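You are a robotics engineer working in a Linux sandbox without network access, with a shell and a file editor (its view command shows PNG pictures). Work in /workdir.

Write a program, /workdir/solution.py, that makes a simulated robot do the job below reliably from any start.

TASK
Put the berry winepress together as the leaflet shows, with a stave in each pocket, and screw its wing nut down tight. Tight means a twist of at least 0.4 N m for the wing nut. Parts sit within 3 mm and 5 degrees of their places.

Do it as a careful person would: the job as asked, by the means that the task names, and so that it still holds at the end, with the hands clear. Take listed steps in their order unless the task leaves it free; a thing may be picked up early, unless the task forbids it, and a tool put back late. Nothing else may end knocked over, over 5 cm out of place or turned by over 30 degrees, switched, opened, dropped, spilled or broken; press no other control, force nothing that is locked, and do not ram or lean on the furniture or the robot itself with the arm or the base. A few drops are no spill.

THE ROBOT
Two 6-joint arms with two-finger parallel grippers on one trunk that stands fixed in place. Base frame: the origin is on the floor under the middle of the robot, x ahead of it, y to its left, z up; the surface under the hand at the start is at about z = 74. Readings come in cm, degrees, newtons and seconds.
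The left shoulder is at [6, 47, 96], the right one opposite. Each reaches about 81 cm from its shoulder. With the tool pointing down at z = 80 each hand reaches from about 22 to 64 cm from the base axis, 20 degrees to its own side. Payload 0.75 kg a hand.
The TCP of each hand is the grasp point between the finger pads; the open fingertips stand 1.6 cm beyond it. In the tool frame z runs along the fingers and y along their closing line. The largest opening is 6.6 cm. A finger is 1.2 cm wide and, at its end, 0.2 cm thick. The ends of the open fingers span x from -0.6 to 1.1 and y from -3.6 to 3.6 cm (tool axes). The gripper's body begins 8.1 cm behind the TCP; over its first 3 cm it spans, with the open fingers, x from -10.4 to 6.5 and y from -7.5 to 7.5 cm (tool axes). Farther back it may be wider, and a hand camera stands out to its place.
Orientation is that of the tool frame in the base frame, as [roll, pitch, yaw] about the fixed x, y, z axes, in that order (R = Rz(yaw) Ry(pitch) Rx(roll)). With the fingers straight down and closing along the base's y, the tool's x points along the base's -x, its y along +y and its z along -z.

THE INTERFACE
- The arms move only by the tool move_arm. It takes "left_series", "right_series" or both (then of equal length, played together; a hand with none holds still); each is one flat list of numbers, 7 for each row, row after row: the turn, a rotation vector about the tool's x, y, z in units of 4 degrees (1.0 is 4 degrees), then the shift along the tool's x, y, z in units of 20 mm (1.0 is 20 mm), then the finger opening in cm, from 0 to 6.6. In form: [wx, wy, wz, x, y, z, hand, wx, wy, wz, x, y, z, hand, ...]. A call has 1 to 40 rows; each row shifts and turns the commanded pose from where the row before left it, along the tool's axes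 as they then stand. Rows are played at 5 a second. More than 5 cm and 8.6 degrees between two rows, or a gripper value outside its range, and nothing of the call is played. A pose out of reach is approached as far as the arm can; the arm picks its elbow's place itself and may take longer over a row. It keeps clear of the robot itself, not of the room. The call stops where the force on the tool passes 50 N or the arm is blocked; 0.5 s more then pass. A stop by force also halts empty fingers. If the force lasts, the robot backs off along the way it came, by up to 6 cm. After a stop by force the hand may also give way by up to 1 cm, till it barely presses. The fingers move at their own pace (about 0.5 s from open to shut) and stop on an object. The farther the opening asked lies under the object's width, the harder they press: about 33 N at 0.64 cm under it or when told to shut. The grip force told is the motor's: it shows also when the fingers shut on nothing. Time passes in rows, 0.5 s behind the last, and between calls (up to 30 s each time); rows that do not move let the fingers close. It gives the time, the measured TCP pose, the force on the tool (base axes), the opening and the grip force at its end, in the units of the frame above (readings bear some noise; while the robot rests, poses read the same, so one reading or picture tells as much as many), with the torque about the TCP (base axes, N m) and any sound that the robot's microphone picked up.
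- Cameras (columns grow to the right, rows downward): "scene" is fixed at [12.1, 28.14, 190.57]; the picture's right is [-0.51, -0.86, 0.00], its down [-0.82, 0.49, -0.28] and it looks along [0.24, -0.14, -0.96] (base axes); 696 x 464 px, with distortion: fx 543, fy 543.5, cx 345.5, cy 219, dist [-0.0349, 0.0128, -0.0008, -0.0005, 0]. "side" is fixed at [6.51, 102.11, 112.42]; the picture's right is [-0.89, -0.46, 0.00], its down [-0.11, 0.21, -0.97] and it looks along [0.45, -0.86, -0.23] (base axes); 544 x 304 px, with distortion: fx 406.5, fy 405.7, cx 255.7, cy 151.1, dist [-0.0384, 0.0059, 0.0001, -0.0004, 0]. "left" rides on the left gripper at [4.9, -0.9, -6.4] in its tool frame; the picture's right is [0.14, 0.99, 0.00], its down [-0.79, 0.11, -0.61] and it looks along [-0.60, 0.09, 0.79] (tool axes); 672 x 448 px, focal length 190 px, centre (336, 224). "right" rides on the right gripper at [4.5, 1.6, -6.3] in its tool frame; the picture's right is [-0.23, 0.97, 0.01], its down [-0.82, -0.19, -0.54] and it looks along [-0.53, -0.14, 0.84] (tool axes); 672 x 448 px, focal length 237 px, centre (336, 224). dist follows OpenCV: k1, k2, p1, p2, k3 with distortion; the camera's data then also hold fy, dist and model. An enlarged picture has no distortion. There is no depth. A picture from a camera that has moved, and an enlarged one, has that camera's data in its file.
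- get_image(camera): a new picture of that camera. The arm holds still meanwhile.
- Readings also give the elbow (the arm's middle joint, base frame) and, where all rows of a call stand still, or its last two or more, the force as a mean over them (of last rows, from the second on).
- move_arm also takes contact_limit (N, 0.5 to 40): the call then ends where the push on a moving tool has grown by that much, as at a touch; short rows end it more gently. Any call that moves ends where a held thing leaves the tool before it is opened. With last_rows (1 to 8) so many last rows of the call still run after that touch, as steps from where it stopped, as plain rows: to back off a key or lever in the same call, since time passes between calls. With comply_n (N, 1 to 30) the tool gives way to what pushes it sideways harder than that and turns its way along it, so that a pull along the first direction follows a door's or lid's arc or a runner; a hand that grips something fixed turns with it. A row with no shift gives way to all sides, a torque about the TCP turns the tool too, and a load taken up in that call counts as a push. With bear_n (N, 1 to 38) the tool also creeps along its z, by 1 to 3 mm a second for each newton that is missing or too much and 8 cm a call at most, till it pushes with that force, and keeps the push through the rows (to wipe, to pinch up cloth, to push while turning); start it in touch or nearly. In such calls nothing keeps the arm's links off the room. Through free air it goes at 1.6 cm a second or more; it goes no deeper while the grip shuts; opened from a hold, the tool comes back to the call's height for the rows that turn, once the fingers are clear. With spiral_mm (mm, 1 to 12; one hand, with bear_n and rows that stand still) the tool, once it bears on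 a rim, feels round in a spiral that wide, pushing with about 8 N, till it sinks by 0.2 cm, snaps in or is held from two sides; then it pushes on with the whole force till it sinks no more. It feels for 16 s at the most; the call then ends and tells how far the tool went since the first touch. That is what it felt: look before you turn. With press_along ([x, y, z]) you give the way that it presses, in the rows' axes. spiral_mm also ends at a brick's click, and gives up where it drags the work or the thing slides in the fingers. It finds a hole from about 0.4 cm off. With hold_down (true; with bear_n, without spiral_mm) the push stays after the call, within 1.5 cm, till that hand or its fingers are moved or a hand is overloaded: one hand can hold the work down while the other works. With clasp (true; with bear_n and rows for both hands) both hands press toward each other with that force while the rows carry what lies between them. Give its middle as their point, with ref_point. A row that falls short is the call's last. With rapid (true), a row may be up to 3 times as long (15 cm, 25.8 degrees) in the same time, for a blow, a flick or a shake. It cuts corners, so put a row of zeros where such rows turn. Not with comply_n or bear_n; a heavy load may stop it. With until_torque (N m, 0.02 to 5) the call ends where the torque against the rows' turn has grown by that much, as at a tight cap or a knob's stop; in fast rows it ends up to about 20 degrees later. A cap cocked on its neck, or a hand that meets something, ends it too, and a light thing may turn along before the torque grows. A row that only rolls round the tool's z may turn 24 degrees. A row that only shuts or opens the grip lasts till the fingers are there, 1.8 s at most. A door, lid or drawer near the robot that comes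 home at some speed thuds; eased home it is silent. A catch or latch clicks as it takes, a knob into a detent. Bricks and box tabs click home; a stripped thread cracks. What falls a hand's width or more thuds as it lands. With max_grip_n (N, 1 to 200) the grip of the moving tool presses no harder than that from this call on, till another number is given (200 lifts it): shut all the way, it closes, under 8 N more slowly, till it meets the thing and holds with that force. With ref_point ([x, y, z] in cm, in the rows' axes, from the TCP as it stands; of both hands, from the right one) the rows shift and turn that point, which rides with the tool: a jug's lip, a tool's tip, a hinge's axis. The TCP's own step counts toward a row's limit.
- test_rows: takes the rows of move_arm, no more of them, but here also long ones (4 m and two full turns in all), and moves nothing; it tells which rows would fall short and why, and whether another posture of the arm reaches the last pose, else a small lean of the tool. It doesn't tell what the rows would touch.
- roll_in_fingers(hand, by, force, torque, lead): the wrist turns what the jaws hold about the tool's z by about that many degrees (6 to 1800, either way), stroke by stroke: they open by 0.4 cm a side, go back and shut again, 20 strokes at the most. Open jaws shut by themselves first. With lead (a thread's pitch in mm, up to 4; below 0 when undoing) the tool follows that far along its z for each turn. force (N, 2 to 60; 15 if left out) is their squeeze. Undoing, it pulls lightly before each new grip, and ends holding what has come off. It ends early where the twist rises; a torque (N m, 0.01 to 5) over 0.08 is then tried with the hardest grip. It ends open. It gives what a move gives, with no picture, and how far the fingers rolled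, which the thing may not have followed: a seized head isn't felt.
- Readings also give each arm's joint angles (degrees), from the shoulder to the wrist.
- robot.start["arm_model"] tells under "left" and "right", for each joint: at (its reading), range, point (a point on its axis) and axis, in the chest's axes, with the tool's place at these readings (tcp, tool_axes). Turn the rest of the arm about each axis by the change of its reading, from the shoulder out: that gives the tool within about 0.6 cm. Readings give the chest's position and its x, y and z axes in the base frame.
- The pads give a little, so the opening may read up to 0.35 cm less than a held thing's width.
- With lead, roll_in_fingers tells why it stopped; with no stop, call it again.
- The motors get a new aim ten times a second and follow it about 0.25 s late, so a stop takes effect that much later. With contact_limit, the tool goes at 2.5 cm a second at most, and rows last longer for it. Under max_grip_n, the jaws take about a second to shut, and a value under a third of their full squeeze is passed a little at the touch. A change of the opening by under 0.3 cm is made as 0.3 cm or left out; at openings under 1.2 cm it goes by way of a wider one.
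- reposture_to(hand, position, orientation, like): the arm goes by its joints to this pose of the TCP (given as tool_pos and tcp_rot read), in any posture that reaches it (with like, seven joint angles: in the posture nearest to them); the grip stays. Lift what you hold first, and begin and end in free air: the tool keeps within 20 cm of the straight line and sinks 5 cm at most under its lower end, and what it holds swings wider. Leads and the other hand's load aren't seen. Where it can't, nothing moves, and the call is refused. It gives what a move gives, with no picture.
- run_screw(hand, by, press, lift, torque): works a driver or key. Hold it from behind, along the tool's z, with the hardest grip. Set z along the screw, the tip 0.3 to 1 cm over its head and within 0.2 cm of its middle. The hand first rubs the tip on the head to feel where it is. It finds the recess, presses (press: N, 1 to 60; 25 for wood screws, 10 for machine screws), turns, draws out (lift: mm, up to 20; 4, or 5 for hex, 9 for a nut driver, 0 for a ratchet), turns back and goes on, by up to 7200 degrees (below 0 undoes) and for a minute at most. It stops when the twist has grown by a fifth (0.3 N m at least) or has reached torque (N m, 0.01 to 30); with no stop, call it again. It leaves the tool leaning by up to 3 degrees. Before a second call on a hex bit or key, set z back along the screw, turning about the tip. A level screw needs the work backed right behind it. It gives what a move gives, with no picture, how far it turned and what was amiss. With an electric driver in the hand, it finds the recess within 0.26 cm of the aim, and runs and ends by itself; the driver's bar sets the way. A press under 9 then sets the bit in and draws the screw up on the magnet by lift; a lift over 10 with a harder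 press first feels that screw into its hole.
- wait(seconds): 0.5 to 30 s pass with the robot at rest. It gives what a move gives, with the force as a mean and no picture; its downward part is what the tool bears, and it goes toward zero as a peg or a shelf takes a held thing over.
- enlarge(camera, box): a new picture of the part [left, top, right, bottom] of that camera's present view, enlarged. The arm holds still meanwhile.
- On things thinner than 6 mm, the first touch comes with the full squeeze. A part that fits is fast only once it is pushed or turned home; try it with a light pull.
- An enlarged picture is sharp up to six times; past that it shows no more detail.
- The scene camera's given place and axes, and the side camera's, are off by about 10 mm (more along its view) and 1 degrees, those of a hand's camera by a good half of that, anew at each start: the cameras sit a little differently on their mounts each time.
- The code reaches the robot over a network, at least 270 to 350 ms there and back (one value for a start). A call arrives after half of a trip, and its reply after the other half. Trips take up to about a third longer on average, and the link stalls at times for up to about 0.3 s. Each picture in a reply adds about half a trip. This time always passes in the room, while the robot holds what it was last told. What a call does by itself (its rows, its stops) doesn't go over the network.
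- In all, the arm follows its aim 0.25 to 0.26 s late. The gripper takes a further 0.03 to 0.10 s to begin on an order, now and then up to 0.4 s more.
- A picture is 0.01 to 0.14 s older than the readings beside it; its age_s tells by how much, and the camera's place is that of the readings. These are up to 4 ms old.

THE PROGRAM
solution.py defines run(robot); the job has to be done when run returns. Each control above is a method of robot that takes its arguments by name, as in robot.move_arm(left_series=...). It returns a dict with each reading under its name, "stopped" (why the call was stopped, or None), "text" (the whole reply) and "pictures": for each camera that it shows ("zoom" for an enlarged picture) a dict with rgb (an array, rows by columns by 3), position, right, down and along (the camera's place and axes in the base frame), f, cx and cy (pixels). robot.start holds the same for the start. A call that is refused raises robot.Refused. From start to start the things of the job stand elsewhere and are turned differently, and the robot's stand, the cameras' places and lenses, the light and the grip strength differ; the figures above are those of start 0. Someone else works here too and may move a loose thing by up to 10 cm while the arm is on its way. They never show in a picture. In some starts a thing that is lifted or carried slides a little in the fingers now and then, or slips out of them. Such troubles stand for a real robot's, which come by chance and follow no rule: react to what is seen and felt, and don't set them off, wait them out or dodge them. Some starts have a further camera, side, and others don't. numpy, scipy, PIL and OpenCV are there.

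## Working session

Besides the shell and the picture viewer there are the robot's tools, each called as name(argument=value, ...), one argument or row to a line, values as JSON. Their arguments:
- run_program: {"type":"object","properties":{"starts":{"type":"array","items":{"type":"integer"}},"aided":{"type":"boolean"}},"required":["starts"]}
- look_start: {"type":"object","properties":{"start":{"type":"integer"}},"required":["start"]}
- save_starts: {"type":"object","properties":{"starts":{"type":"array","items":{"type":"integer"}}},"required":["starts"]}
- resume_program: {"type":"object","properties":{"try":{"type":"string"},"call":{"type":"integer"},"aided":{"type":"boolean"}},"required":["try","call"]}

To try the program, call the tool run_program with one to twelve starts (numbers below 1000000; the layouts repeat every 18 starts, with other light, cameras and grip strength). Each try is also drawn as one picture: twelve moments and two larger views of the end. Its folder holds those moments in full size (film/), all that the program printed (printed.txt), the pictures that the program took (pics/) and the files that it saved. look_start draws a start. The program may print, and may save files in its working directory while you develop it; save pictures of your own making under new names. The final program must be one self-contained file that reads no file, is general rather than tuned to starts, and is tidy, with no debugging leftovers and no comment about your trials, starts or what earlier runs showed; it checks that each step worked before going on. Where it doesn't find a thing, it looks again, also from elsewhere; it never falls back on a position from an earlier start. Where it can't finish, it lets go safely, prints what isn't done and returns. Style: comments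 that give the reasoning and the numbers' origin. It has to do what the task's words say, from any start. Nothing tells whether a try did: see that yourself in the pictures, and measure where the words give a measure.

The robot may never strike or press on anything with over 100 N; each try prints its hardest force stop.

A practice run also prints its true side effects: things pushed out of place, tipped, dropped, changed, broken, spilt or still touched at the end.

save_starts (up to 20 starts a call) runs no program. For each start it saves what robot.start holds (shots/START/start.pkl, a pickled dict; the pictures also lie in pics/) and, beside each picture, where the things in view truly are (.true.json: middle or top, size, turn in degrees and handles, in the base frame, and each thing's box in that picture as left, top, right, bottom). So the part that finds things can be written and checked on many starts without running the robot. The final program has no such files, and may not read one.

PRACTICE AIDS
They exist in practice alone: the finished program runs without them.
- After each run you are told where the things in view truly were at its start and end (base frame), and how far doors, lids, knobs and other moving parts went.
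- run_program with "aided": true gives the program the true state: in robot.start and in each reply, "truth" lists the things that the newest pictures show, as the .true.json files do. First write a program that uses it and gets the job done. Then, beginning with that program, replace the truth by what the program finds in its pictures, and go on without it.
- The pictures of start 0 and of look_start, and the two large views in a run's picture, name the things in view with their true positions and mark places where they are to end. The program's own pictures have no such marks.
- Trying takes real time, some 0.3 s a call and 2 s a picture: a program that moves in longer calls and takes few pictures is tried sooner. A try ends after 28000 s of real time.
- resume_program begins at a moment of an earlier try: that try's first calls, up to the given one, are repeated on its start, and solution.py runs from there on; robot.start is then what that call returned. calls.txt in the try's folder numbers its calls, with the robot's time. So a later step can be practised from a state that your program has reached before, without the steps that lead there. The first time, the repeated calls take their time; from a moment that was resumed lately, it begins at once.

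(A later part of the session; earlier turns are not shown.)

```bash
cd /workdir && cat src/10_geometry.py src/20_solids.py src/30_parts.py
```

```text
from collections import Counter, namedtuple
from copy import copy
from itertools import product

import cv2
import numpy as np
from scipy.optimize import least_squares, linear_sum_assignment
from scipy.spatial import ConvexHull
from scipy.spatial.transform import Rotation

# --------------------------------------------------------------------------
# Geometry.  Lengths are in cm, angles in radians, poses are 4 x 4 matrices.
# Most helpers take stacks of their arguments as well.
# --------------------------------------------------------------------------

DEG = np.pi / 180
UP = np.array([0.0, 0.0, 1.0])


def rot_about(axis, angle):
    i, j = (axis + 1) % 3, (axis + 2) % 3
    R = np.zeros(np.shape(angle) + (3, 3))
    R[..., axis, axis] = 1
    R[..., i, i] = R[..., j, j] = np.cos(angle)
    R[..., j, i], R[..., i, j] = np.sin(angle), -np.sin(angle)
    return R


def rot_x(angle):
    return rot_about(0, angle)


def rot_y(angle):
    return rot_about(1, angle)


def rot_z(angle):
    return rot_about(2, angle)


def rot_of(vector):
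    return cv2.Rodrigues(np.array(vector, float))[0]


def turn_of(R):
    return Rotation.from_matrix(R[..., :3, :3]).as_rotvec()


def norm(v):
    return np.linalg.norm(v, axis=-1)


def unit(v):
    return v / np.maximum(norm(v), 1e-12)[..., None]


def wrap(a, period=2 * np.pi):
    return (a + period / 2) % period - period / 2


def bearing(v):
    return np.arctan2(v[..., 1], v[..., 0])


def pose(R=np.eye(3), p=(0, 0, 0)):
    T = np.zeros(np.broadcast_shapes(np.shape(R)[:-2], np.shape(p)[:-1]) + (4, 4))
    T[..., :3, :3], T[..., :3, 3], T[..., 3, 3] = R, p, 1
    return T


def inv(T):
    return np.linalg.inv(T)


def apply(T, points):
    """Points moved by a pose; a stack of poses gives a stack of point sets."""
    return np.asarray(points) @ np.swapaxes(T[..., :3, :3], -1, -2) + (T[:3, 3] if T.ndim == 2 else T[..., None, :3, 3])


def shifted(T, by):
    return pose(T[..., :3, :3], T[..., :3, 3] + by)


def twist(x):
    """The pose for a shift x[:3] and a rotation vector x[3:6]."""
    return pose(rot_of(x[3:6]), x[:3])


def untwist(T):
    return np.concatenate([T[..., :3, 3], turn_of(T)], -1)


def between(A, B, step):
    """Poses on the straight way from A to B, step cm or 4 * step degrees apart at most."""
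    x = untwist(inv(A) @ B)
    n = int(max(norm(x[:3]), norm(x[3:]) / (4 * DEG)) / step) + 1
    return np.array([A @ twist(x * k / n) for k in range(n + 1)])


def yaw_of(T):
    return np.arctan2(T[1, 0] - T[0, 1], T[0, 0] + T[1, 1])


def lean_of(T):
    return np.arccos(np.clip(T[..., 2, 2], -1, 1))
# --------------------------------------------------------------------------
# Solids: enough of a ray caster to tell which edges of a part a camera sees,
# and which colours lie on their two sides.
# --------------------------------------------------------------------------

EDGE_STEP = 0.25    # cm between the points that stand for an edge


class Block:
    """A convex solid, given by its corners."""

    def __init__(self, corners, colour):
        self.corners, self.colour = np.array(corners, float), colour
        hull = ConvexHull(self.corners)
        faces = []
        for plane in hull.equations:
            if not any(plane[:3] @ other[:3] > 0.9999 for other in faces):
                faces.append(plane)
        self.planes = np.array(faces)
        on = np.abs(self.corners @ self.planes[:, :3].T + self.planes[:, 3]) < 1e-3
        shared = np.triu(on.astype(int) @ on.T, 1)      # an edge's ends share two faces
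        lines = [line_points(self.corners[i], self.corners[j]) for i, j in np.argwhere(shared >= 2)]
        self.points, self.tangents = (np.vstack(x) for x in zip(*lines))

    def edges(self, eye):
        return self.points, self.tangents

    def cast(self, eye, rays):
        """Distance (in ray lengths), normal and colour where each ray enters."""
        height = self.planes[:, :3] @ eye + self.planes[:, 3]
        slope = rays @ self.planes[:, :3].T
        t = -height / np.where(np.abs(slope) < 1e-12, 1e-12, slope)
        entries = np.where(slope < 0, t, -np.inf)
        enter = entries.max(1)
        hit = (enter > 0) & (enter < np.where(slope < 0, np.inf, t).min(1))
        return np.where(hit, enter, np.inf), self.planes[entries.argmax(1), :3], np.tile(self.colour, (len(t), 1))


class Turned:
    """A solid of revolution about z.  Its profile is a list of (radius, height,
    colour of the face that follows) that runs outward along the top and down
    the outside."""

    def __init__(self, profile):
        self.rz = np.array([p[:2] for p in profile], float)
        self.colours = np.array([p[2] for p in profile[:-1]], float)
        step = np.diff(self.rz, axis=0)
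        self.normals = unit(np.c_[-step[:, 1], step[:, 0]])
        points, tangents = [], []
        for r, z in self.rz[:-1]:
            if r > 0:
                a = np.linspace(0, 2 * np.pi, int(np.clip(2 * np.pi * r / EDGE_STEP, 36, 120)), endpoint=False)
                points.append(np.c_[r * np.cos(a), r * np.sin(a), z + 0 * a])
                tangents.append(np.c_[-np.sin(a), np.cos(a), 0 * a])
        self.points, self.tangents = np.vstack(points), np.vstack(tangents)

    def edges(self, eye):
        """The circles, and the two outlines of each outer wall as seen from the eye."""
        lines = [(self.points, self.tangents)]
        distance = norm(eye[:2])
        for (r, top), (_, foot), normal in zip(self.rz, self.rz[1:], self.normals):
            if normal[0] > 0.999 and distance > r:
                for side in (-1, 1):
                    x, y, _ = rot_z(bearing(eye) + side * np.arccos(r / distance)) @ [r, 0, 0]
                    lines.append(line_points(np.array([x, y, top]), np.array([x, y, foot])))
        return tuple(np.vstack(x) for x in zip(*lines))

    def cast(self, eye, rays):
        """Distance (in ray lengths), normal and colour where each ray enters."""
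        # A face is the cone n_r * r + n_z * z = c; squared, that is a quadratic in t.
        n_r, n_z = self.normals.T
        rest = (self.normals * self.rz[:-1]).sum(1) - n_z * eye[2]
        rise = rays[:, 2:] * n_z
        a = (rays[:, :2] ** 2).sum(1)[:, None] * n_r ** 2 - rise ** 2
        b = (rays[:, :2] @ eye[:2])[:, None] * n_r ** 2 + rest * rise
        square = b * b - a * ((eye[:2] @ eye[:2]) * n_r ** 2 - rest ** 2)
        root = np.sqrt(np.maximum(square, 0))
        t = np.stack([-b - root, -b + root]) / np.where(np.abs(a) < 1e-12, 1e-12, a)
        x, y, z = (eye[k] + t * rays[:, k:k + 1] for k in range(3))
        dr, dz = np.hypot(x, y) - self.rz[:-1, 0], z - self.rz[:-1, 1]
        along = dr * n_z - dz * n_r
        hit = (t > 0) & (np.abs(dr * n_r + dz * n_z) < 1e-4) & (along >= 0) & (along <= norm(np.diff(self.rz, axis=0)))
        t = np.where(hit, t, np.inf).min(0)
        face, t = t.argmin(1), t.min(1)
        outward = unit(eye[:2] + np.where(np.isfinite(t), t, 0)[:, None] * rays[:, :2])
        return t, np.c_[outward * n_r[face, None], n_z[face]], self.colours[face]


class Body:
    """A rigid thing made of solids."""

    def __init__(self, *solids):
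        self.solids = solids
        self.points = np.vstack([s.points for s in solids])
        self.centre, self.radius = ball_around(self.points)
        self.balls = [ball_around(s.points) for s in solids]

    def edges(self, eye):
        return tuple(np.vstack(x) for x in zip(*(s.edges(eye) for s in self.solids)))


def line_points(a, b):
    n = max(int(norm(b - a) / EDGE_STEP + 0.37), 1)
    return a + np.outer((np.arange(n) + 0.5) / n, b - a), np.tile(unit(b - a), (n, 1))


def skin(corners, spacing):
    """Points about spacing cm apart on the faces of a convex solid."""
    points = []
    for a, b, c in corners[ConvexHull(corners).simplices]:
        n = int(2 * max(norm(b - a), norm(c - a)) / spacing) + 1
        i, j = np.triu_indices(n + 1)
        points.append(a + np.outer(i / n, b - a) + np.outer(1 - j / n, c - a))
    points = np.vstack(points)
    points = points[np.argsort(-norm(points - corners.mean(0)))]        # of near ones, keep the outermost
    return np.vstack([corners, points[np.unique((points / spacing).round(), axis=0, return_index=True)[1]]])


def ball_around(points):
    centre = (points.min(0) + points.max(0)) / 2
    return centre, norm(points - centre).max() + EDGE_STEP


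def cast(things, eye, rays):
    """Distance (in ray lengths) and colour of what rays meet among (body, pose)
    pairs.  The room is lit from above, so an upright face has about 60 % of a
    level one's brightness; a ray that meets nothing ends on the table."""
    nearest, colours = np.full(len(rays), np.inf), np.tile(np.array(GREEN, float), (len(rays), 1))
    for body, T in things:
        origin, local = apply(inv(T), eye), rays @ T[:3, :3]
        directions = unit(local)
        for solid, (centre, radius) in zip(body.solids, body.balls):
            to = centre - origin
            near = np.flatnonzero(to @ to - (directions @ to) ** 2 < radius ** 2)
            if len(near):
                t, normal, colour = solid.cast(origin, local[near])
                first = t < nearest[near]
                nearest[near[first]] = t[first]
                colours[near[first]] = colour[first] * (0.6 + 0.4 * normal[first] @ T[2, :3])[:, None]
    return nearest, colours
# --------------------------------------------------------------------------
# The parts, measured in close-up pictures.  A kit's sizes all differ from
# these by one common factor, which is measured anew on its base.  Each part's
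# origin is the middle of its underside.
# --------------------------------------------------------------------------

GREEN, RED, DARK_RED = (82, 102, 80), (135, 45, 52), (63, 18, 23)
PALE, BROWN, BRASS = (205, 157, 94), (133, 85, 54), (135, 99, 42)
GREY, STEEL, BLACK = (145, 140, 128), (185, 180, 175), (50, 49, 46)

TRAY_RADIUS, POCKET_RADIUS, POCKET_FLOOR, DECK, SPINDLE_TOP = 8.09, 5.0, 3.43, 5.62, 16.45
STAVE_WIDTH, STAVE_THICKNESS, STAVE_LENGTH = 2.4, 0.9, 8.0
SLOT_PITCH, SLOT_FLOOR, RACK_TOP = 4.0, 0.8, 2.4

LOOSE_PARTS = ("hoop", "pressing plate", "drain disc", "spacer block", "wing nut", "thrust collar")    # large ones first
ROUND_PARTS = ("drain disc", "pressing plate", "spacer block", "thrust collar")
FALLEN = {"stave": (0, 90), "spacer block": (0,), "thrust collar": (0,)}    # the sides that a part may lie on


def box(xs, ys, zs):
    return np.array([(x, y, z) for x in xs for y in ys for z in zs], float)


def polygon(sides, apothem, z, turn=0.0):
    a = turn + (np.arange(sides) + 0.5) * 2 * np.pi / sides
    return np.c_[np.cos(a), np.sin(a), 0 * a] * apothem / np.cos(np.pi / sides) + z * UP


def bored(s, colour, *corners):
    """A turned part: its profile from the top of the bore round to the bore's foot."""
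    shaded = tuple(0.6 * c for c in colour)
    colours = [colour] * (len(corners) - 1) + [shaded, shaded]
    return Turned([(s * r, s * z, c) for (r, z), c in zip(corners + corners[:1], colours)])


def base_body(s):
    def block(corners, colour, turn=0.0):
        return Block(s * np.array(corners) @ rot_z(turn).T, colour)

    def turned(*profile):
        return Turned([(s * r, s * z, c) for r, z, c in profile])

    floor, lip, half = 3.86, DECK - 0.23, np.tan(18 * DEG)
    tray = turned((0, floor, DARK_RED), (7.57, floor, DARK_RED), (7.57, 4.6, RED), (7.96, 4.6, RED),
                  (TRAY_RADIUS, 4.47, RED), (TRAY_RADIUS, 3.45, RED), (0, 3.44, RED))
    spindle = turned((0, SPINDLE_TOP, GREY), (0.45, SPINDLE_TOP, GREY), (0.68, SPINDLE_TOP - 0.31, STEEL),
                     (0.68, 7.58, (180, 90, 100)), (0.68, DECK, RED))       # its smooth foot mirrors the deck
    deck = block(np.vstack([polygon(10, a, z, 18 * DEG) for a, z in ((4.33, DECK), (4.52, lip), (4.52, floor))]), RED)
    wall = [(r, side * r * half, z) for side in (-1, 1)
            for r, z in ((5.48, floor), (5.48, lip), (5.67, DECK), (6.0, DECK), (6.0, floor))]
    divider = [corner for r, z in ((4.03, floor), (4.03, lip), (4.42, DECK))
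               for corner in ((r, 0, z), (5.655, (5.655 - r) * half, z), (5.655, (r - 5.655) * half, z))]
    solids = [tray, spindle, deck]
    for turn in np.arange(10) * 36 * DEG:
        solids += [block(wall, RED, turn + 18 * DEG), block(divider, RED, turn)]
    for turn in np.arange(3) * 120 * DEG:
        leg = np.vstack([box((8.3, 9.1), (-0.89, 0.89), [0.41]), box((5.77, 6.57), (-0.89, 0.89), [3.44])])
        bolt = np.vstack([polygon(6, 0.53, z) for z in (0.41, 0.91)]) + [9.79, 0, 0]
        solids += [block(box((8.4, 10.58), (-1.29, 1.29), (0, 0.41)), RED, turn), block(leg, RED, turn),
                   block(bolt, GREY, turn)]
    return Body(*solids)


def stave_body(s):
    w, t = STAVE_WIDTH / 2, STAVE_THICKNESS / 2
    ends = box((0.15 - w, w - 0.15), (0.15 - t, t - 0.15), (0, STAVE_LENGTH))
    return Body(Block(s * np.vstack([ends, box((-w, w), (-t, t), (0.25, STAVE_LENGTH - 0.25))]), PALE))


def rack_body(s):
    return Body(Block(s * box((-10.4, 10.4), (-3, 3), (0, RACK_TOP)), BROWN))


def slot_poses(s):
    return pose(p=s * np.array([(k * SLOT_PITCH, 0, SLOT_FLOOR) for k in range(-2, 3)]))


def loaded_rack_body(s, slots):
    stave = stave_body(s).solids[0]
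    return Body(*rack_body(s).solids, *(Block(apply(T, stave.corners), stave.colour) for T in slots))


def leaflet_body(s, share=1.0):
    """The folded card, or a lower share of it.  Its origin is the middle of its front edge."""
    profile = share * np.array([(0, 0), (15.5, 24.5), (21, 0)])
    return Body(Block([(s * x, s * y, s * z) for x, z in profile for y in (-21, 21)], (290, 280, 265)))


def hoop_body(s):
    """A cap for the staves' tops, with its two lugs on the y axis."""
    side = (90, 108, 87)    # bright metal that mirrors the table
    ring = ((4.63, 1.6, GREY), (6.05, 1.6, GREY), (6.15, 1.5, side), (6.15, 0, side), (5.7, 0, side),
            (5.7, 1.3, side), (4.63, 1.3, side), (4.63, 1.6, side))
    lugs = [Block(s * box((-1.35, 1.35), (5.55 * e, 6.05 * e), (1.6, 3.6)), BLACK) for e in (-1, 1)]
    return Body(Turned([(s * r, s * z, c) for r, z, c in ring]), *lugs)


def nut_body(s):
    """The wing nut, with its wings on the x axis."""
    wing = ((1.3, 0.53), (1.3, 2.22), (3.4, 3.42), (4.2, 3.21), (4.2, 2.41), (3.77, 1.82))
    wings = [Block([(s * e * x, s * y, s * z) for x, z in wing for y in (-0.4, 0.4)], RED) for e in (-1, 1)]
    return Body(bored(s, RED, (0.75, 2.42), (1.29, 2.42), (1.5, 2.21), (1.5, 0), (0.75, 0)), *wings)


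def kit_bodies(s):
    return {
        "base": base_body(s), "rack": rack_body(s), "stave": stave_body(s), "hoop": hoop_body(s),
        "wing nut": nut_body(s), "leaflet": leaflet_body(s),
        "spout": Body(Block(s * box((-11, -TRAY_RADIUS), (-0.4, 0.4), (2.6, 4.3)), GREY)),      # from the base's origin
        "drain disc": Body(bored(s, GREY, (0.76, 1.8), (1.3, 1.8), (1.3, 0.27), (4.19, 0.27), (4.19, 0), (0.76, 0))),
        "pressing plate": Body(bored(s, PALE, (0.76, 3.6), (1.8, 3.6), (1.8, 1.4), (4.2, 1.4), (4.3, 1.3),
                                     (4.3, 0.15), (4.15, 0), (0.76, 0))),
        "spacer block": Body(bored(s, BROWN, (0.76, 2.4), (0.96, 2.6), (2.45, 2.6), (2.6, 2.45), (2.6, 0.15),
                                   (2.45, 0), (0.96, 0), (0.76, 0.2))),
        "thrust collar": Body(bored(s, BRASS, (0.76, 1.03), (0.93, 1.2), (1.5, 1.2), (1.6, 1.1), (1.6, 0.1),
                                    (1.5, 0), (0.93, 0), (0.76, 0.17))),
    }


def rests(name, body):
    """The ways in which a thing may lie on a table at the origin, turned in steps that a search can tell apart."""
    step, period = {"rack": (15, 360), "wing nut": (22.5, 180), "hoop": (30, 180), "stave": (15, 180)}.get(name, (1, 1))
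    poses = list(pose(rot_z(np.arange(0, period, step) * DEG)))
    for roll in FALLEN.get(name, ()):
        R = rot_x(-90 * DEG) @ rot_z(roll * DEG)
        T = pose(R, -(R @ body.centre) * [1, 1, 0] - (body.points @ R[2]).min() * UP)
        poses += list(pose(rot_z(np.arange(0, 180, 15) * DEG)) @ T)
    return poses
```

```bash
cd /workdir && cat src/40_vision.py src/45_search.py src/50_kinematics.py
```

```text
# --------------------------------------------------------------------------
# Vision: a body's pose is fitted so that its edges meet those of a picture.
# --------------------------------------------------------------------------

# Brightness, red against green, and yellow against blue.  The hues count more
# than brightness because shadows change only the latter.
OPPONENT = np.array([[0.2, 0.2, 0.2], [1.0, -1.0, 0.0], [0.4, 0.4, -0.8]])


def tones(rgb):
    """Colours in percent on a log scale, where a step is the same in any light."""
    return (120 * np.log(np.asarray(rgb, np.float32) + 35) @ OPPONENT.T).astype(np.float32)


class View:
    """A picture without distortion, the pose of the camera that took it and, for
    a hand camera, the arm's joint angles."""

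    def __init__(self, picture, T, q=None):
        self.rgb, self.T, self.q = picture["rgb"], T, q
        self.f, self.middle = picture["f"], np.array([picture["cx"], picture["cy"]]) - 0.5
        self.size = np.array(self.rgb.shape[1::-1])
        self.colour = tones(self.rgb)
        self.blurs = {}

    def blurred(self, sigma):
        if sigma not in self.blurs:
            self.blurs[sigma] = cv2.GaussianBlur(self.colour, (0, 0), sigma)
        return self.blurs[sigma]

    def project(self, points):
        x = (points - self.T[:3, 3]) @ self.T[:3, :3]
        return x[..., :2] / np.maximum(x[..., 2:], 1e-3) * self.f + self.middle

    def rays(self, pixels):
        x = (pixels - self.middle) / self.f
        return np.concatenate([x, np.ones_like(x[..., :1])], -1) @ self.T[:3, :3].T

    def shows(self, pixels, border=3):
        return ((pixels > border) & (pixels < self.size - 1 - border)).all(-1)

    def sample(self, image, pixels):
        pixels = pixels.astype(np.float32)
        return cv2.remap(image, pixels[..., 0], pixels[..., 1], cv2.INTER_LINEAR, borderMode=cv2.BORDER_REPLICATE)


class Outline:
    """The edge points of a body that a view should show: place on the body,
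    pixel, normal in the picture, and the step in colour along that normal."""

    def __init__(self, view, body, T, others, most=700):
        eye = view.T[:3, 3]
        things = [(body, T)] + list(others)
        local, tangents = body.edges(apply(inv(T), eye))
        points = apply(T, local)
        keep = np.flatnonzero(view.shows(view.project(points)))
        keep = thinned(keep, 4 * most)
        rays = points[keep] - eye
        keep = keep[cast(things, eye, rays)[0] > 1 - 0.03 / norm(rays)]
        pixels = view.project(points[keep])
        along = unit(view.project(points[keep] + 0.01 * tangents[keep] @ T[:3, :3].T) - pixels)
        normals = along[:, ::-1] * [1, -1]
        sides = cast(things, eye, view.rays(np.vstack([pixels + 1.5 * normals, pixels - 1.5 * normals])))[1]
        steps = tones(sides[:len(keep)]) - tones(sides[len(keep):])
        clear = thinned(np.flatnonzero(norm(steps) > 13), most)     # fainter steps drown in the grain
        self.local, self.pixels, self.normals = local[keep[clear]], pixels[clear], normals[clear]
        self.steps = steps[clear]

    def __len__(self):
        return len(self.pixels)

    def response(self, change):
        """How well changes in colour (points by candidates by 3) match the expected
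        steps, from 0 to 1.  Half of the expected step counts nearly in full,
        since the exposure is not known."""
        along = (change * unit(self.steps)[:, None]).sum(-1)
        likeness = np.clip(along / (norm(change) + 1e-6), 0, 1)
        return np.tanh(np.maximum(along, 0) / (0.4 * norm(self.steps)[:, None] + 2)) * likeness ** 2, along

    def offsets(self, view, reach):
        """Distance in pixels along each normal to the best edge within reach, and its worth."""
        pace = max(1.0, reach / 8)
        sigma = 0.8 * pace
        k = np.arange(-np.ceil(reach / pace) - 2, np.ceil(reach / pace) + 3) * pace
        profile = view.sample(view.blurred(sigma), self.pixels[:, None] + k[:, None] * self.normals[:, None])
        worth, slope = self.response(1.6 * (profile[:, 2:] - profile[:, :-2]))
        before, here, after, k = slope[:, :-2], slope[:, 1:-1], slope[:, 2:], k[2:-2]
        worth = np.where((here >= before) & (here > after), worth[:, 1:-1], 0)
        best = np.arange(len(self)), (worth * np.exp(-0.5 * (k / reach) ** 2)).argmax(1)
        bend = np.minimum(before[best] - 2 * here[best] + after[best], -1e-6)
        return k[best[1]] + pace * np.clip(0.5 * (before[best] - after[best]) / bend, -0.5, 0.5), worth[best]


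def thinned(index, most):
    return index if len(index) <= most else index[np.linspace(0, len(index) - 1, most).astype(int)]


class Fit:
    """A fitted pose T.  score is the share of the expected edges that were found,
    count their number, spread the standard deviation of shift and turn in the
    body's axes."""

    def __init__(self, T, score=0.0, count=0, covariance=np.eye(6)):
        self.T, self.score, self.count, self.covariance = T, score, count, covariance
        self.spread = np.sqrt(np.diag(covariance))


def refine(views, body, T, slack, others=(), reaches=(12, 8, 5, 3, 2, 2), prior=None):
    """Gauss-Newton fit of a body's pose, from wide to narrow edge search.  slack
    gives how far the pose may lie from the prior (T if there is none): six
    standard deviations in the body's axes, or a matrix whose columns are the
    motions of one standard deviation each.  Each view may also be displaced by
    the 0.04 cm that a calibrated camera's place still errs."""
    slack = np.diag(slack) if np.ndim(slack) == 1 else slack
    stiffness = np.eye(6 + 3 * len(views)) / 0.04 ** 2
    stiffness[:6, :6] = np.linalg.inv(slack @ slack.T + 1e-12 * np.eye(6))
    prior, displaced = T if prior is None else prior, np.zeros((len(views), 3))
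    for reach in reaches:
        rows, gaps, worths = [], [], []
        for view, shift, own in zip(views, displaced, np.eye(len(views))):
            outline = Outline(view, body, T @ pose(p=shift), others, 700 if reach < 4 else 350)
            if len(outline) == 0:
                continue
            gap, worth = outline.offsets(view, reach)
            eye = view.T[:3, 3]
            depth = (apply(T, outline.local) - eye) @ view.T[:3, 2]
            skew = (outline.normals * (outline.pixels - view.middle)).sum(1)
            pull = np.c_[outline.normals * view.f, -skew] / depth[:, None] @ view.T[:3, :3].T @ T[:3, :3]
            rows.append(np.c_[pull, np.cross(outline.local, pull), np.kron(own, pull)])
            gaps.append(gap)
            worths.append(worth)
        if sum(map(len, gaps)) < 12:
            return Fit(T)
        J, gap, worth = np.vstack(rows), np.concatenate(gaps), np.concatenate(worths)
        off, x = np.r_[untwist(inv(prior) @ T), displaced.ravel()], np.zeros(len(stiffness))
        for width in (0.6, 0.4, 0.3, 0.25):
            # Neighbouring points err alike, so a point counts as if it erred by the whole reach.
            w = worth / (1 + ((gap - J @ x) / (width * reach)) ** 2) ** 2 / reach ** 2
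            H = J.T @ (J * w[:, None]) + stiffness
            x = np.linalg.solve(H, J.T @ (w * gap) - stiffness @ off)
        T, displaced = T @ twist(x), displaced + x[6:].reshape(-1, 3)
    found = (np.abs(gap - J @ x) < 1.5) & (worth > 0.3)
    return Fit(T, found.mean(), len(found), np.linalg.inv(H)[:6, :6])


def sweep(view, body, T, span, others=(), steps=14):
    """The best of a grid of shifts of up to span cm across the line of sight,
    as (worth, shifted pose)."""
    outline = Outline(view, body, T, others, 200)
    if len(outline) < 12:
        return 0.0, T
    sight = apply(T, outline.local.mean(0)) - view.T[:3, 3]
    across = np.linalg.svd(sight[None])[2][1:]
    grid = np.mgrid[-steps:steps + 1, -steps:steps + 1].reshape(2, -1).T / steps
    grid = grid[norm(grid) <= 1.05]
    shifts = span * grid @ across
    pixels = view.project(apply(T, outline.local)[:, None] + shifts)
    pace = max(round(0.6 * span / steps * view.f / (sight @ view.T[:3, 2])), 1)
    image, side = view.blurred(0.8 * pace), pace * outline.normals[:, None]
    worth = outline.response(1.6 * (view.sample(image, pixels + side) - view.sample(image, pixels - side)))[0]
    worth = (worth * view.shows(pixels)).mean(0) * (1 - 0.1 * norm(grid) ** 2)
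    return worth.max(), shifted(T, shifts[worth.argmax()])


def about(F, slack):
    """The slack of a body that may move by slack in the frame F (given in the body's frame)."""
    R, p = F[:3, :3], F[:3, 3]
    return np.block([[R, np.cross(p, R.T).T], [np.zeros((3, 3)), R]]) * slack
# --------------------------------------------------------------------------
# Search: a picture is laid flat on the table and compared with drawings of
# the wanted part.
# --------------------------------------------------------------------------

AREA = np.array([[16.0, -72.0], [92.0, 72.0]])     # from the robot's stand to beyond the arms' reach


def widened(mask, cells):
    return cv2.dilate(mask.astype(np.uint8), np.ones((2 * cells + 1, 2 * cells + 1))) > 0


class Chart:
    """A view resampled on the table's plane, white-balanced on the table's green."""

    STEP = 0.3      # cm; about a pixel of the scene camera

    def __init__(self, view, table, known=()):
        self.eye = view.T[:3, 3]
        x, y = np.meshgrid(*(np.arange(a, b, self.STEP) for a, b in AREA.T), indexing="ij")
        self.places = np.stack([x, y, table + 0 * x], -1)
        pixels = view.project(self.places)
        rgb, shown = view.sample(view.rgb, pixels).astype(np.float32), view.shows(pixels, 0)
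        greenness = (rgb[shown] @ [-0.6, 1, -0.4]) / (rgb[shown].sum(1) + 60)
        rgb *= GREEN / np.median(rgb[shown][greenness >= np.quantile(greenness, 0.6)], axis=0)
        rgb[~shown] = GREEN
        self.rgb, self.looks = rgb, self.features(rgb)
        self.bare = shown & (self.looks[..., 0] < 0.25)
        # Known things are painted over with table, so that they neither look like a part nor spoil its likeness.
        covered = np.isfinite(cast(known, self.eye, self.places.reshape(-1, 3) - self.eye)[0]).reshape(x.shape)
        covered = widened(covered, 2)
        self.looks[covered] = 0
        self.top = self.bare | covered      # where there is table

    @staticmethod
    def features(rgb):
        """Whether a colour is other than the table's (0 to 0.5), and how its hue differs.
        Shadows darken the table, so of brightness only a rise counts.  Shadows
        and grain stay under 0.1, and the dullest parts reach 0.2."""
        looks = np.log((rgb + 10) / (np.array(GREEN) + 10)) @ OPPONENT.T
        looks[..., 0] = 0.5 * np.clip(looks[..., 0], 0, 0.3)
        looks = np.tanh(1.5 * looks)
        looks[..., 0] = np.clip(4 * (norm(looks) - 0.1), 0, 0.5)
        return cv2.GaussianBlur(looks.astype(np.float32), (0, 0), 0.8)

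    def candidates(self, body, rests, count):
        """The likeliest poses of a body that lies in one of the given poses, shifted over the table."""
        n = int((body.radius + 3) / self.STEP)
        offsets = np.pad(np.mgrid[-n:n + 1, -n:n + 1].reshape(2, -1).T * self.STEP, ((0, 0), (0, 1)))
        padded = np.pad(self.looks, ((n, n), (n, n), (0, 0)), mode="edge")
        misfit = np.zeros((len(rests),) + self.looks.shape[:2])
        size = int((self.eye[2] - self.places[0, 0, 2]) / 3 / self.STEP)    # within 20 degrees, one drawing serves
        for i, j, k in product(range(0, misfit.shape[1], size), range(0, misfit.shape[2], size), range(len(rests))):
            middle = self.places[i:i + size, j:j + size].mean((0, 1))
            distance, colours = cast([(body, shifted(rests[k], middle))], self.eye, middle + offsets - self.eye)
            drawing = self.features(colours.reshape(2 * n + 1, -1, 3))
            # The part and 1 cm of table round it are compared; farther out there may be neighbours.
            mask = widened(np.isfinite(distance).reshape(2 * n + 1, -1), 3).astype(np.uint8)
            patch = padded[i:i + size + 2 * n, j:j + size + 2 * n]
            misfit[k, i:i + size, j:j + size] = (
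                cv2.matchTemplate(patch, drawing, cv2.TM_SQDIFF, mask=mask) / (drawing ** 2).sum())
        best, poses = misfit.min(0), []
        while len(poses) < count and best.min() < 0.95:      # bare table misfits by 1
            at = np.unravel_index(best.argmin(), best.shape)
            poses.append(shifted(rests[misfit[:, at[0], at[1]].argmin()], self.places[at]))
            trace("candidate", best.min())
            best[norm(self.places - self.places[at]) < np.clip(body.radius, 2.5, 10)] = 1
        return poses

    def leaflet(self):
        """The leaflet's pose: its front edge is where a long white strip lies behind bare table."""
        white = (self.rgb > 1.35 * np.array(GREEN)).all(-1)
        offsets = np.moveaxis(np.mgrid[-90:91, -90:91], 0, -1) * self.STEP
        yaws, scores = np.arange(-45, 46, 2) * DEG, []
        for yaw in yaws:
            x, y = np.moveaxis(offsets @ rot_z(yaw)[:2, :2], -1, 0)
            card = (np.abs(x - 1.5) < 1.5) & (np.abs(y) < 21)
            ends = (np.abs(x - 1.5) < 1.5) & (np.abs(y) < 25) & ~card
            front = (np.abs(x + 1.5) < 1.5) & (np.abs(y) < 21)
            shares = [cv2.filter2D(where.astype(np.float32), -1, zone / zone.sum(), borderType=cv2.BORDER_CONSTANT)
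                      for where, zone in ((white, card), (self.bare, front), (~white, ends))]
            scores.append(shares[0] * shares[1] * (0.8 + 0.2 * shares[2]))
        k, i, j = np.unravel_index(np.argmax(scores), np.shape(scores))
        trace("leaflet", np.max(scores))
        return pose(rot_z(yaws[k]), self.places[i, j]) if np.max(scores) > 0.35 else None
# --------------------------------------------------------------------------
# Kinematics.  The lengths and ranges are those of robot.start["arm_model"];
# the angles are counted about z, y, y, z, y, z from an upright arm.
# --------------------------------------------------------------------------

SHOULDERS = {"left": np.array([6.0, 47.0, 96.0]), "right": np.array([6.0, -47.0, 96.0])}
UPPER_ARM, FOREARM, HAND = np.array([6.0, 0.0, 30.0]), 30.0, 20.0
TIP = 1.6           # the fingertips stand this far beyond the TCP
JOINT_AXES = (2, 1, 1, 2, 1, 2)
STRAIGHT = np.arctan2(UPPER_ARM[0], UPPER_ARM[2])       # the elbow's angle in a stretched arm

# The postures that are used.  They leave room for the lead that the soft joints
# need, and keep off the straight elbow and wrist, where a pose no longer tells
# the joints' angles.
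LOWEST = np.array([-110, -60, 26, -150, 14, -168]) * DEG
HIGHEST = np.array([110, 69, 160, 150, 118, 168]) * DEG


def links(q):
    """The pose of the link behind each joint, and last the TCP's, from the shoulder."""
    steps = (0 * UP, 0 * UP, UPPER_ARM, FOREARM * UP, 0 * UP, 0 * UP)
    poses = [np.eye(4)]
    for joint, (axis, step) in enumerate(zip(JOINT_AXES, steps)):
        poses.append(poses[-1] @ pose(rot_about(axis, q[..., joint]), step))
    return poses[1:] + [poses[-1] @ pose(p=HAND * UP)]


def forward(q):
    return links(q)[-1]


def inverse(T):
    """The joint angles for a TCP pose given from the shoulder, with the elbow up.
    Out of reach, the elbow comes out straight."""
    wrist = T[..., :3, 3] - HAND * T[..., :3, 2]
    upper = norm(UPPER_ARM)
    bend = np.arccos(np.clip((norm(wrist) ** 2 - upper ** 2 - FOREARM ** 2) / (2 * upper * FOREARM), -1, 1))
    waist = bearing(wrist)
    pitch = np.arctan2(norm(wrist[..., :2]), wrist[..., 2])
    pitch = pitch - np.arctan2(FOREARM * np.sin(bend), upper + FOREARM * np.cos(bend))
    M = rot_y(-pitch - bend) @ rot_z(-waist) @ T[..., :3, :3]
    return np.stack([waist, pitch - STRAIGHT, bend + STRAIGHT, bearing(M[..., 2]), lean_of(M),
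                     np.arctan2(M[..., 2, 1], -M[..., 2, 0])], -1)


def leeway(q):
    """How far a posture lies inside the postures that are used; below 0 outside."""
    return np.minimum(q - LOWEST, HIGHEST - q).min(-1)


def levers(q, point):
    """The lever about each joint of an upward force at a point of the tool frame."""
    poses = links(q)
    point = apply(poses[-1], point)
    return np.array([T[:3, axis] @ np.cross(point - T[:3, 3], UP) for T, axis in zip(poses, JOINT_AXES)])


def lead(q, side, push=0.0):
    """How far the commanded angles must lie from q for the joints to come to rest
    there, with the fingertips bearing down with push newtons.  side, from -1 to 1,
    tells which way each joint moved last.  Sag and friction grow with the lever of
    the hand's weight; their factors (degrees per cm, and degrees) are fitted to
    readings in free air, those of the give (degrees per N m) to pushes."""
    lever = levers(q, -HAND / 2 * UP)
    sag = lever * [0, 0.028, 0.013, 0.05, 0.02, 0]
    friction = np.abs(lever) * [0, 0.011, 0.008, 0.02, 0, 0] + [0.14, 0.45, 0.15, 0.07, 0.16, 0.12]
    give = push * levers(q, TIP * UP) / 100 * [0.3, 0.1, 0.1, 0.4, 0.4, 3]
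    return (sag + side * friction - give) * DEG
```

```bash
cd /workdir && cat src/55_arm.py src/60_world.py src/70_plans.py
```

```text
# --------------------------------------------------------------------------
# The robot: its readings, its cameras and its two arms.
# --------------------------------------------------------------------------

WIDE = 6.6          # the largest opening


class Trouble(Exception):
    """A step did not work."""


def camera_pose(picture):
    u, _, v = np.linalg.svd(np.stack([picture["right"], picture["down"], picture["along"]], 1))
    return pose(u @ v, picture["position"])


class Link:
    """The robot with its newest readings."""

    def __init__(self, robot):
        self.robot, self.reading = robot, robot.start

    def call(self, control, **arguments):
        try:
            self.reading = getattr(self.robot, control)(**arguments)
        except self.robot.Refused as refusal:
            raise Trouble(f"{control} was refused: {refusal}")
        trace("call", control, arguments, self.reading)
        return self.reading

    def picture(self, camera, T, points=None):
        """A picture of the points by the camera at T, or of all that it sees.  It is
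        always an enlarged one, as these have no distortion."""
        lens = self.robot.start["pictures"][camera]
        size = np.array(lens["rgb"].shape[1::-1])
        middle, half = size / 2, size / 2
        if points is not None:
            x = apply(inv(T), points)
            pixels = np.clip(x[:, :2] / np.maximum(x[:, 2:], 0.5) * lens["f"] + [lens["cx"], lens["cy"]], 0, size)
            half = half * max((np.ptp(pixels, axis=0) / size).max(), 1 / 6)     # sharp up to six times
            middle = np.clip((pixels.min(0) + pixels.max(0)) / 2, half, size - half)
        frame = np.r_[middle - half, middle + half].round().astype(int).tolist()
        reply = self.robot.enlarge(camera=camera, box=frame)
        trace("picture", camera, reply)
        return reply["pictures"]["zoom"]


class FixedCamera:
    """The scene camera.  Its given pose is corrected once the base is surveyed."""

    def __init__(self, link, name):
        self.link, self.name = link, name
        self.T = camera_pose(link.robot.start["pictures"][name])

    def view(self, points=None):
        return View(self.link.picture(self.name, self.T, points), self.T)


class Hand:
    """The gripper's shape in the tool frame.  The fingers taper evenly from the
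    body, whose spans are given, to their tips; all else is drawn generously."""

    def __init__(self, camera):
        def section(side, z):
            back = TIP - z
            return box((-0.6 - 0.28 * back, 0.9 + 0.24 * back), (0, side * (0.2 + 0.43 * back)), [z])

        stations = ((TIP, 0.0, 0.2), (0.0, -3.0, 0.4), (-3.0, -8.1, 0.8))
        self.fingers, points, sides = {}, [], []
        for side in (-1, 1):
            self.fingers[side] = Body(Block(np.vstack([section(side, TIP), section(side, -8.1)]), BLACK))
            for front, back, spacing in stations:
                points.append(skin(np.vstack([section(side, front), section(side, back)]), spacing))
                sides += [side] * len(points[-1])
        lens = camera + box(*[(-1.3, 1.3)] * 3)
        bulk = [box((-3.6, 3.6), (-7.8, 7.8), (-11, -7.8)), box((-4, 4), (-4.5, 4.5), (-24, -11)),
                box((-12.3, -4), (-3, 3), (-15, -8)), np.vstack([lens, lens + [-1, 0, -4]])]
        self.body = Body(*(Block(corners, BLACK) for corners in bulk))
        self.shut = np.vstack(points + [skin(corners, 1.0) for corners in bulk])
        self.spread = np.outer(np.r_[sides, np.zeros(len(self.shut) - len(sides))], [0, 0.5, 0])

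    def points(self, opening):
        return self.shut + opening * self.spread

    def bodies(self, T, opening):
        return [(self.body, T)] + [(f, T @ pose(p=(0, side * opening / 2, 0))) for side, f in self.fingers.items()]


class Arm:
    """An arm with its hand camera.  Poses are true ones, joint angles are as read;
    errors holds what lies between them: six offsets of the joints, then a twist
    of the camera on its mount and one of the shoulder."""

    def __init__(self, link, name):
        self.link, self.name, self.shoulder = link, name, SHOULDERS[name]
        self.mount = inv(self.read_pose()) @ camera_pose(link.robot.start["pictures"][name])
        self.hand = Hand(self.mount[:3, 3])
        self.errors = np.zeros(18)
        self.opening, self.load, self.grasp = WIDE, None, None
        self.hold = None        # the load's pose in the tool frame
        self.correction = None  # of the camera's pose, while the arm stays where it was measured
        self.forget_command()

    def reading(self, what):
        return self.link.reading[f"{self.name}_{what}"]

    def read_pose(self):
        roll, pitch, yaw = np.array(self.reading("tcp_rot")) * DEG
        return pose(rot_z(yaw) @ rot_y(pitch) @ rot_x(roll), self.reading("tool_pos"))

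    def width(self):
        return self.reading("grip_width")

    def has_lost_load(self):
        return self.load is not None and self.width() < self.grasp.width / 2

    def joints(self, read_pose=None):
        return inverse(shifted(self.read_pose() if read_pose is None else read_pose, -self.shoulder))

    def tool(self, q=None):
        q = self.joints() if q is None else q
        return shifted(twist(self.errors[12:]) @ forward(q + self.errors[:6]), self.shoulder)

    def camera(self, q=None):
        return self.tool(q) @ twist(self.errors[6:12]) @ self.mount

    def posture(self, T):
        return inverse(inv(twist(self.errors[12:])) @ shifted(T, -self.shoulder)) - self.errors[:6]

    def points(self):
        """Points on the hand and its load, in the tool frame."""
        if self.load is None:
            return self.hand.points(self.opening)
        return np.vstack([self.hand.points(self.width()), apply(self.hold, self.load.points())])

    def view(self, points=None):
        picture = self.link.picture(self.name, self.camera(), points)
        q = self.joints(camera_pose(picture) @ inv(self.mount))
        return View(picture, self.camera(q) if self.correction is None else self.correction @ self.camera(q), q)

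    def forget_command(self):
        """Rows add to a commanded pose that is never told.  At the start and after a
        stop, the reading is the best guess for it."""
        self.command, self.goal = self.read_pose(), self.joints()
        self.side, self.trim, self.anchored = np.zeros(6), np.zeros((2, 6)), False

    def anchor(self):
        """Makes the commanded pose known again.  For free air only."""
        self.forget_command()
        T = shifted(forward(self.goal + lead(self.goal, 0)), self.shoulder)
        angles = Rotation.from_matrix(T[:3, :3]).as_euler("xyz", degrees=True)
        self.link.call("reposture_to", hand=self.name, position=T[:3, 3].tolist(), orientation=angles.tolist())
        self.command, self.anchored = T, True

    def rows_to(self, T):
        """Rows from the commanded pose to T.  The robot rounds each to 0.01 cm and
        0.01 degrees; doing so here keeps the remainders from adding up."""
        rows = []
        for step in between(self.command, T, 2.1)[1:]:
            x = untwist(inv(self.command) @ step)
            shift, turn = x[:3].round(2), (x[3:] / DEG).round(2)
            self.command = self.command @ twist(np.r_[shift, turn * DEG])
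            rows.append([*turn / 4, *shift / 2, self.opening])
        return rows

    def send(self, rows):
        for first in range(0, len(rows), 40):
            series = np.ravel(rows[first:first + 40]).tolist()
            stopped = self.link.call("move_arm", **{self.name + "_series": series})["stopped"]
            if stopped:
                self.forget_command()
                raise Trouble(stopped.split(";")[0])
            if self.has_lost_load():
                raise Trouble(f"the {self.load.name} slipped out of the fingers")

    def follow(self, postures, push=0.0):
        """Moves through the postures, with the lead that friction and sag ask for."""
        rows, self.goal, self.correction = [], self.joints(), None
        for q in postures:
            # A joint counts as turned round once it is to go back by 0.2 degrees, its scatter at rest.
            self.side, self.goal = np.clip(self.side + (q - self.goal) / (0.1 * DEG), -1, 1), q
            aim = q + lead(q, self.side, push) + self.trim[0] + self.side * self.trim[1]
            rows += self.rows_to(shifted(forward(aim), self.shoulder))
        self.send(rows + [[0] * 6 + [self.opening]])

    def line(self, T, step=1.0):
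        """Moves straight to T, by step cm a row."""
        postures = self.posture(between(self.tool(self.goal), T, step)[1:])
        if leeway(postures).min() < min(leeway(self.goal), 0) - 4 * DEG:
            raise Trouble(f"the {self.name} arm does not reach")
        self.follow(postures)

    def miss(self, T, point=(0, 0, 0)):
        """Where a point of the tool frame is, from where it would be with the tool at T."""
        return apply(self.tool(), point) - apply(T, point)

    def settle(self, T, point=(0, 0, 0), within=0.16):
        """Trims the aim in free air until the point is where T puts it.  Misses of up
        to 0.2 cm are mostly the scatter of a move, and hardly count toward the trim."""
        for _ in range(5):
            miss = norm(self.miss(T, point) * [1, 1, 0.5])
            trace("miss", self.miss(T, point))
            if miss < within:
                break
            if miss > 1:
                raise Trouble(f"something is in the {self.name} hand's way")
            share = max(0.6 * (1 - (0.16 / miss) ** 2), 0.15)
            self.trim += share / 2 * (self.goal - self.joints()) * [np.ones(6), self.side]
            self.follow([self.goal])

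    def fingers(self, opening):
        """Opens or shuts the fingers, and gives the width that they came to."""
        self.opening = float(np.clip(opening, 0, WIDE))
        self.send([[0] * 6 + [self.opening]] * 3)
        return self.width()
# --------------------------------------------------------------------------
# Obstacles.  The hands work from above, so a map of heights is enough.
# --------------------------------------------------------------------------

CELL = 0.1          # cm
MAP_CORNER, MAP_CELLS = np.array([0.0, -80.0]), np.array([1100, 1600])


def cells_of(points):
    return np.clip(((points[..., :2] - MAP_CORNER) / CELL).astype(int), 0, MAP_CELLS - 1)


class Thing:
    """A body at the pose where it was last seen."""

    def __init__(self, name, body, T):
        self.name, self.body, self.T = name, body, T
        self.mapped_at, self.patch = None, None

    def points(self):
        """Points on it, and its origin, so that a ring counts as closed."""
        return np.vstack([self.body.points, np.zeros(3)])

    def heights(self):
        """The window of the map that it covers, and its heights there."""
        if self.mapped_at is not self.T:
            cells = cells_of(apply(self.T, self.body.points))
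            window = tuple(slice(a, b + 1) for a, b in zip(cells.min(0), cells.max(0)))
            places = (np.moveaxis(np.mgrid[window], 0, -1) + 0.5) * CELL + MAP_CORNER
            eye = self.T[:3, 3] + 3000 * UP
            rays = np.pad(places.reshape(-1, 2) - eye[:2], ((0, 0), (0, 1)), constant_values=-3000)
            heights = eye[2] - 3000 * cast([(self.body, self.T)], eye, rays)[0]
            self.mapped_at, self.patch = self.T, (window, heights.reshape(places.shape[:2]))
        return self.patch


class Relief:
    """The heights of the table, the things on it and the robot's stand, widened by a margin."""

    def __init__(self, things, table, margin):
        self.z = np.full(MAP_CELLS, table, np.float32)
        self.z[:round(18.5 / CELL)] = 87        # the stand's front edge and top, measured in pictures
        for thing in things:
            window, heights = thing.heights()
            self.z[window] = np.maximum(self.z[window], heights)
        self.z = cv2.dilate(self.z, np.ones([2 * round(margin / CELL) + 1] * 2))

    def depth(self, T, points):
        """How far points that ride on the poses T must rise to be clear; below 0 if they are."""
        points = apply(T, points)
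        cells = cells_of(points)
        return (self.z[cells[..., 0], cells[..., 1]] - points[..., 2]).max(-1)
# --------------------------------------------------------------------------
# Plans: which hand takes a part, and how.  An upright hand reaches only 60 cm,
# less than most of the work lies away, so the hands mostly lean.
# --------------------------------------------------------------------------

PAD = np.array([0.25, 0.0, 0.85])      # the middle of the fingers' last 1.5 cm, where they pinch
TILTS = (0, 12, 24, 33, 41, 48, 55, 63, 72)
REGRASP = 8         # the cost of setting a part down to take it anew; an easy move costs about 3


class Grasp:
    """A pinch over the point (x, y) of a part, with the fingertips down to the
    height z.  The hand points toward heading, tilt from the vertical, with its
    camera below it or, rolled, above.  T is the tool's pose in the part's frame."""

    def __init__(self, place, heading, tilt, rolled, width, gap, cost):
        R = rot_z(heading) @ rot_y(np.pi - tilt) @ rot_z(np.pi * rolled)
        lowest = ((box((-0.6, 0.9), [0], [TIP]) - PAD) @ R[2]).min()
        self.T = pose(R, place - lowest * UP) @ pose(p=-PAD)
        self.width, self.opening = width, min(width + 2 * gap, WIDE)
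        self.release = min(width + 0.5, self.opening)
        # From above the hand, the camera sees less of what the fingers hold.
        self.cost = cost + ((tilt - 25 * DEG) / (30 * DEG)) ** 2 + rolled * (0.5 + tilt / (12 * DEG))
        trace("grasp", self, (round(heading / DEG), round(tilt / DEG), rolled, round(float(width), 1), cost))

    def as_held(self, hold):
        """This grasp, or what has become of it if the part has slid in the fingers."""
        slip = untwist(pose(p=-PAD) @ hold @ self.T @ pose(p=PAD))
        if norm(slip[:3]) < 0.3 and norm(slip[3:]) < 3 * DEG:
            return self
        grasp = copy(self)
        grasp.T = inv(hold)
        return grasp


def grasps_for(name, s):
    """Each kind of pinch is: where, the hand's headings, the width, the room beside each finger, a cost."""
    kinds = {
        "drain disc": [((0, 0, 0.5), [0], 2.6, 0.8, 0)],
        "pressing plate": [((0, 0, 2.2), [0], 3.6, 0.8, 0)],
        "spacer block": [((0, 0, 1.0), [0], 5.2, 0.8, 0)],
        "thrust collar": [((0, 0, 0.24), [0], 3.2, 0.8, 0)],
        "wing nut": [((0, 0, 0.7), [0], 3.0, 0.8, 0), ((0, 0, 0.9), [-20, 20], 3.0, 0.8, 1),
                     ((0, 0, 1.3), [-40, 40], 3.0, 0.8, 4)],
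        "hoop": [((0, 5.8, 1.9), [0, 180], 0.5, 0.7, 0)]       # by a lug, or by the ring
        + [(rot_z(a * DEG) @ (0, 5.39, 0.4), [a, a + 180], 1.52, 0.7, 2) for a in (45, 90, 135)],
        "stave": [((0, 0, 6.3), [0], STAVE_THICKNESS, 0.6, 0), ((0, 0, 6.7), [90], STAVE_WIDTH, 0.28, 1),
                  ((-0.8, 0, 6.5), [0], STAVE_THICKNESS, 0.6, 2), ((0, -0.8, 5.9), [90], STAVE_WIDTH, 0.6, 4)],
    }[name]
    return [Grasp(s * np.array(place), heading * DEG, tilt * DEG, rolled, s * width, gap, cost)
            for place, headings, width, gap, cost in kinds
            for heading, tilt, rolled in product(headings, TILTS, (0, 1))]


def strain(q):
    """A cost that grows toward the limits of the postures.  Near the straight elbow
    there is no reach left for corrections, so that limit counts from farther off."""
    room = np.minimum(q - LOWEST, HIGHEST - q) / DEG
    cost = (np.exp(-np.maximum(room, 0) / [10, 4, 18, 15, 15, 8]) * [2, 2, 6, 2, 3, 2]).sum(-1)
    return np.where((room > [3, 1, 5, 5, 3, 4]).all(-1), cost + (q[..., 3] / 2) ** 2, np.inf)


class Place:
    """Where a part stands or may stand: at T, or turned about its z by any of so
    many equal steps.  Coming down, it meets its counterpart entry cm above there,
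    and from fall cm above it may be left to slide home.  At a cost, it may come
    turned by play, which the counterpart then takes out."""

    def __init__(self, T, steps, entry=0.0, fall=0.0, play=0.0):
        self.T, self.entry, self.fall = T, entry, fall
        self.within = 0.18      # a part that is home is seen up to 0.15 cm off
        turns, askew = np.meshgrid(np.arange(steps) * 2 * np.pi / steps, np.unique([-play, 0, play]))
        self.poses, self.costs = T @ pose(rot_z((turns + askew).ravel())), np.abs(askew.ravel()) / DEG

    def holds(self, thing):
        """Whether a thing has entered its counterpart here, home or not."""
        if thing.T is None:
            return False
        off = (thing.T - self.T)[:3, 3]
        return norm(off[:2]) < 0.6 and -0.5 < off[2] < self.entry - 0.1 and lean_of(thing.T) < 8 * DEG

    def has(self, thing):
        """Whether a thing sits here, closer than the 3 mm and 5 degrees that the job asks for."""
        return (self.holds(thing) and norm((thing.T - self.T)[:3, 3]) < self.within and lean_of(thing.T) < 4 * DEG
                and (thing.name != "hoop" or abs(wrap(yaw_of(inv(self.T) @ thing.T), np.pi)) < 3.5 * DEG))


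def place_of(thing):
    place = Place(thing.T, 24 if thing.name in ROUND_PARTS else 2)
    if thing.name in FALLEN and lean_of(thing.T) > 45 * DEG:      # either end may become its foot
        flip = pose(rot_x(np.pi), 2 * thing.body.centre)
        place.poses, place.costs = np.vstack([place.poses, place.poses @ flip]), np.tile(place.costs, 2)
    return place


class Planner:
    """Weighs arms and grasps for a part, among the things as they stand."""

    def __init__(self, bench, thing, arms, grasps):
        self.arms, self.grasps, self.points = arms, grasps, thing.points()
        *self.reliefs, self.berth = (bench.relief(margin) for margin in (0.1, 0.4, BERTH))

    def access(self, place, taking):
        """For each arm and grasp: the cost of serving a place, the part's best pose
        there, the height above it where hand and part are clear of everything, and
        how early to let go because the fingers have no room farther down."""
        costs, lifts, falls = np.zeros((3, len(self.arms), len(self.grasps), len(place.poses)))
        tools = place.poses @ np.array([grasp.T for grasp in self.grasps])[:, None]
        sunk = self.berth.depth(place.poses, self.points)
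        for a, arm in enumerate(self.arms):
            costs[a] = np.where(tools[..., 2, 2] < 0, strain(arm.posture(tools)) / 2 + place.costs, np.inf)
            for g, grasp in enumerate(self.grasps):
                k = np.flatnonzero(np.isfinite(costs[a, g]))
                points = arm.hand.points(grasp.opening if taking else grasp.release)
                tight, roomy = (relief.depth(tools[g, k], points) + 0.1 for relief in self.reliefs)
                wide = self.berth.depth(tools[g, k], arm.hand.points(WIDE))
                lifts[a, g, k] = np.maximum(np.maximum(wide, sunk[k]) + BERTH, 4)
                falls[a, g, k] = np.clip(roomy, 0, place.fall)
                costs[a, g, k] += np.where(tight > place.fall, np.inf, 1.5 * (roomy > place.fall) + falls[a, g, k])
            costs[a] += strain(arm.posture(shifted(tools, lifts[a, ..., None] * UP))) / 2
        best = (*np.indices(costs.shape[:2]), costs.argmin(-1))
        return Access(costs[best], place.poses[best[2]], lifts[best], falls[best])

    def first_move(self, thing, source, goal, stops):
        """The first move on the cheapest route from the access at a thing's place to a goal,
        with up to two stops at which the thing is taken anew."""
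        handling = np.array([grasp.cost for grasp in self.grasps])
        places = [goal, *stops]
        serving = np.array([self.access(place, place is not goal).cost for place in places])
        onward = np.r_[0, np.full(len(stops), np.inf)][:, None, None]       # the cost of the rest of the way
        for _ in range(2):
            onward[1:] = REGRASP + (serving[1:] + handling + (serving + onward).min(0)).min((1, 2), keepdims=True)
        costs = source.cost + handling + serving + onward
        p, a, g = np.unravel_index(costs.argmin(), costs.shape)
        return Move(costs.min(), thing, self.arms[a], self.grasps[g], source.pose[a, g], source.lift[a, g], places[p])


Access = namedtuple("Access", "cost pose lift fall")
Move = namedtuple("Move", "cost thing arm grasp pose lift place")
```

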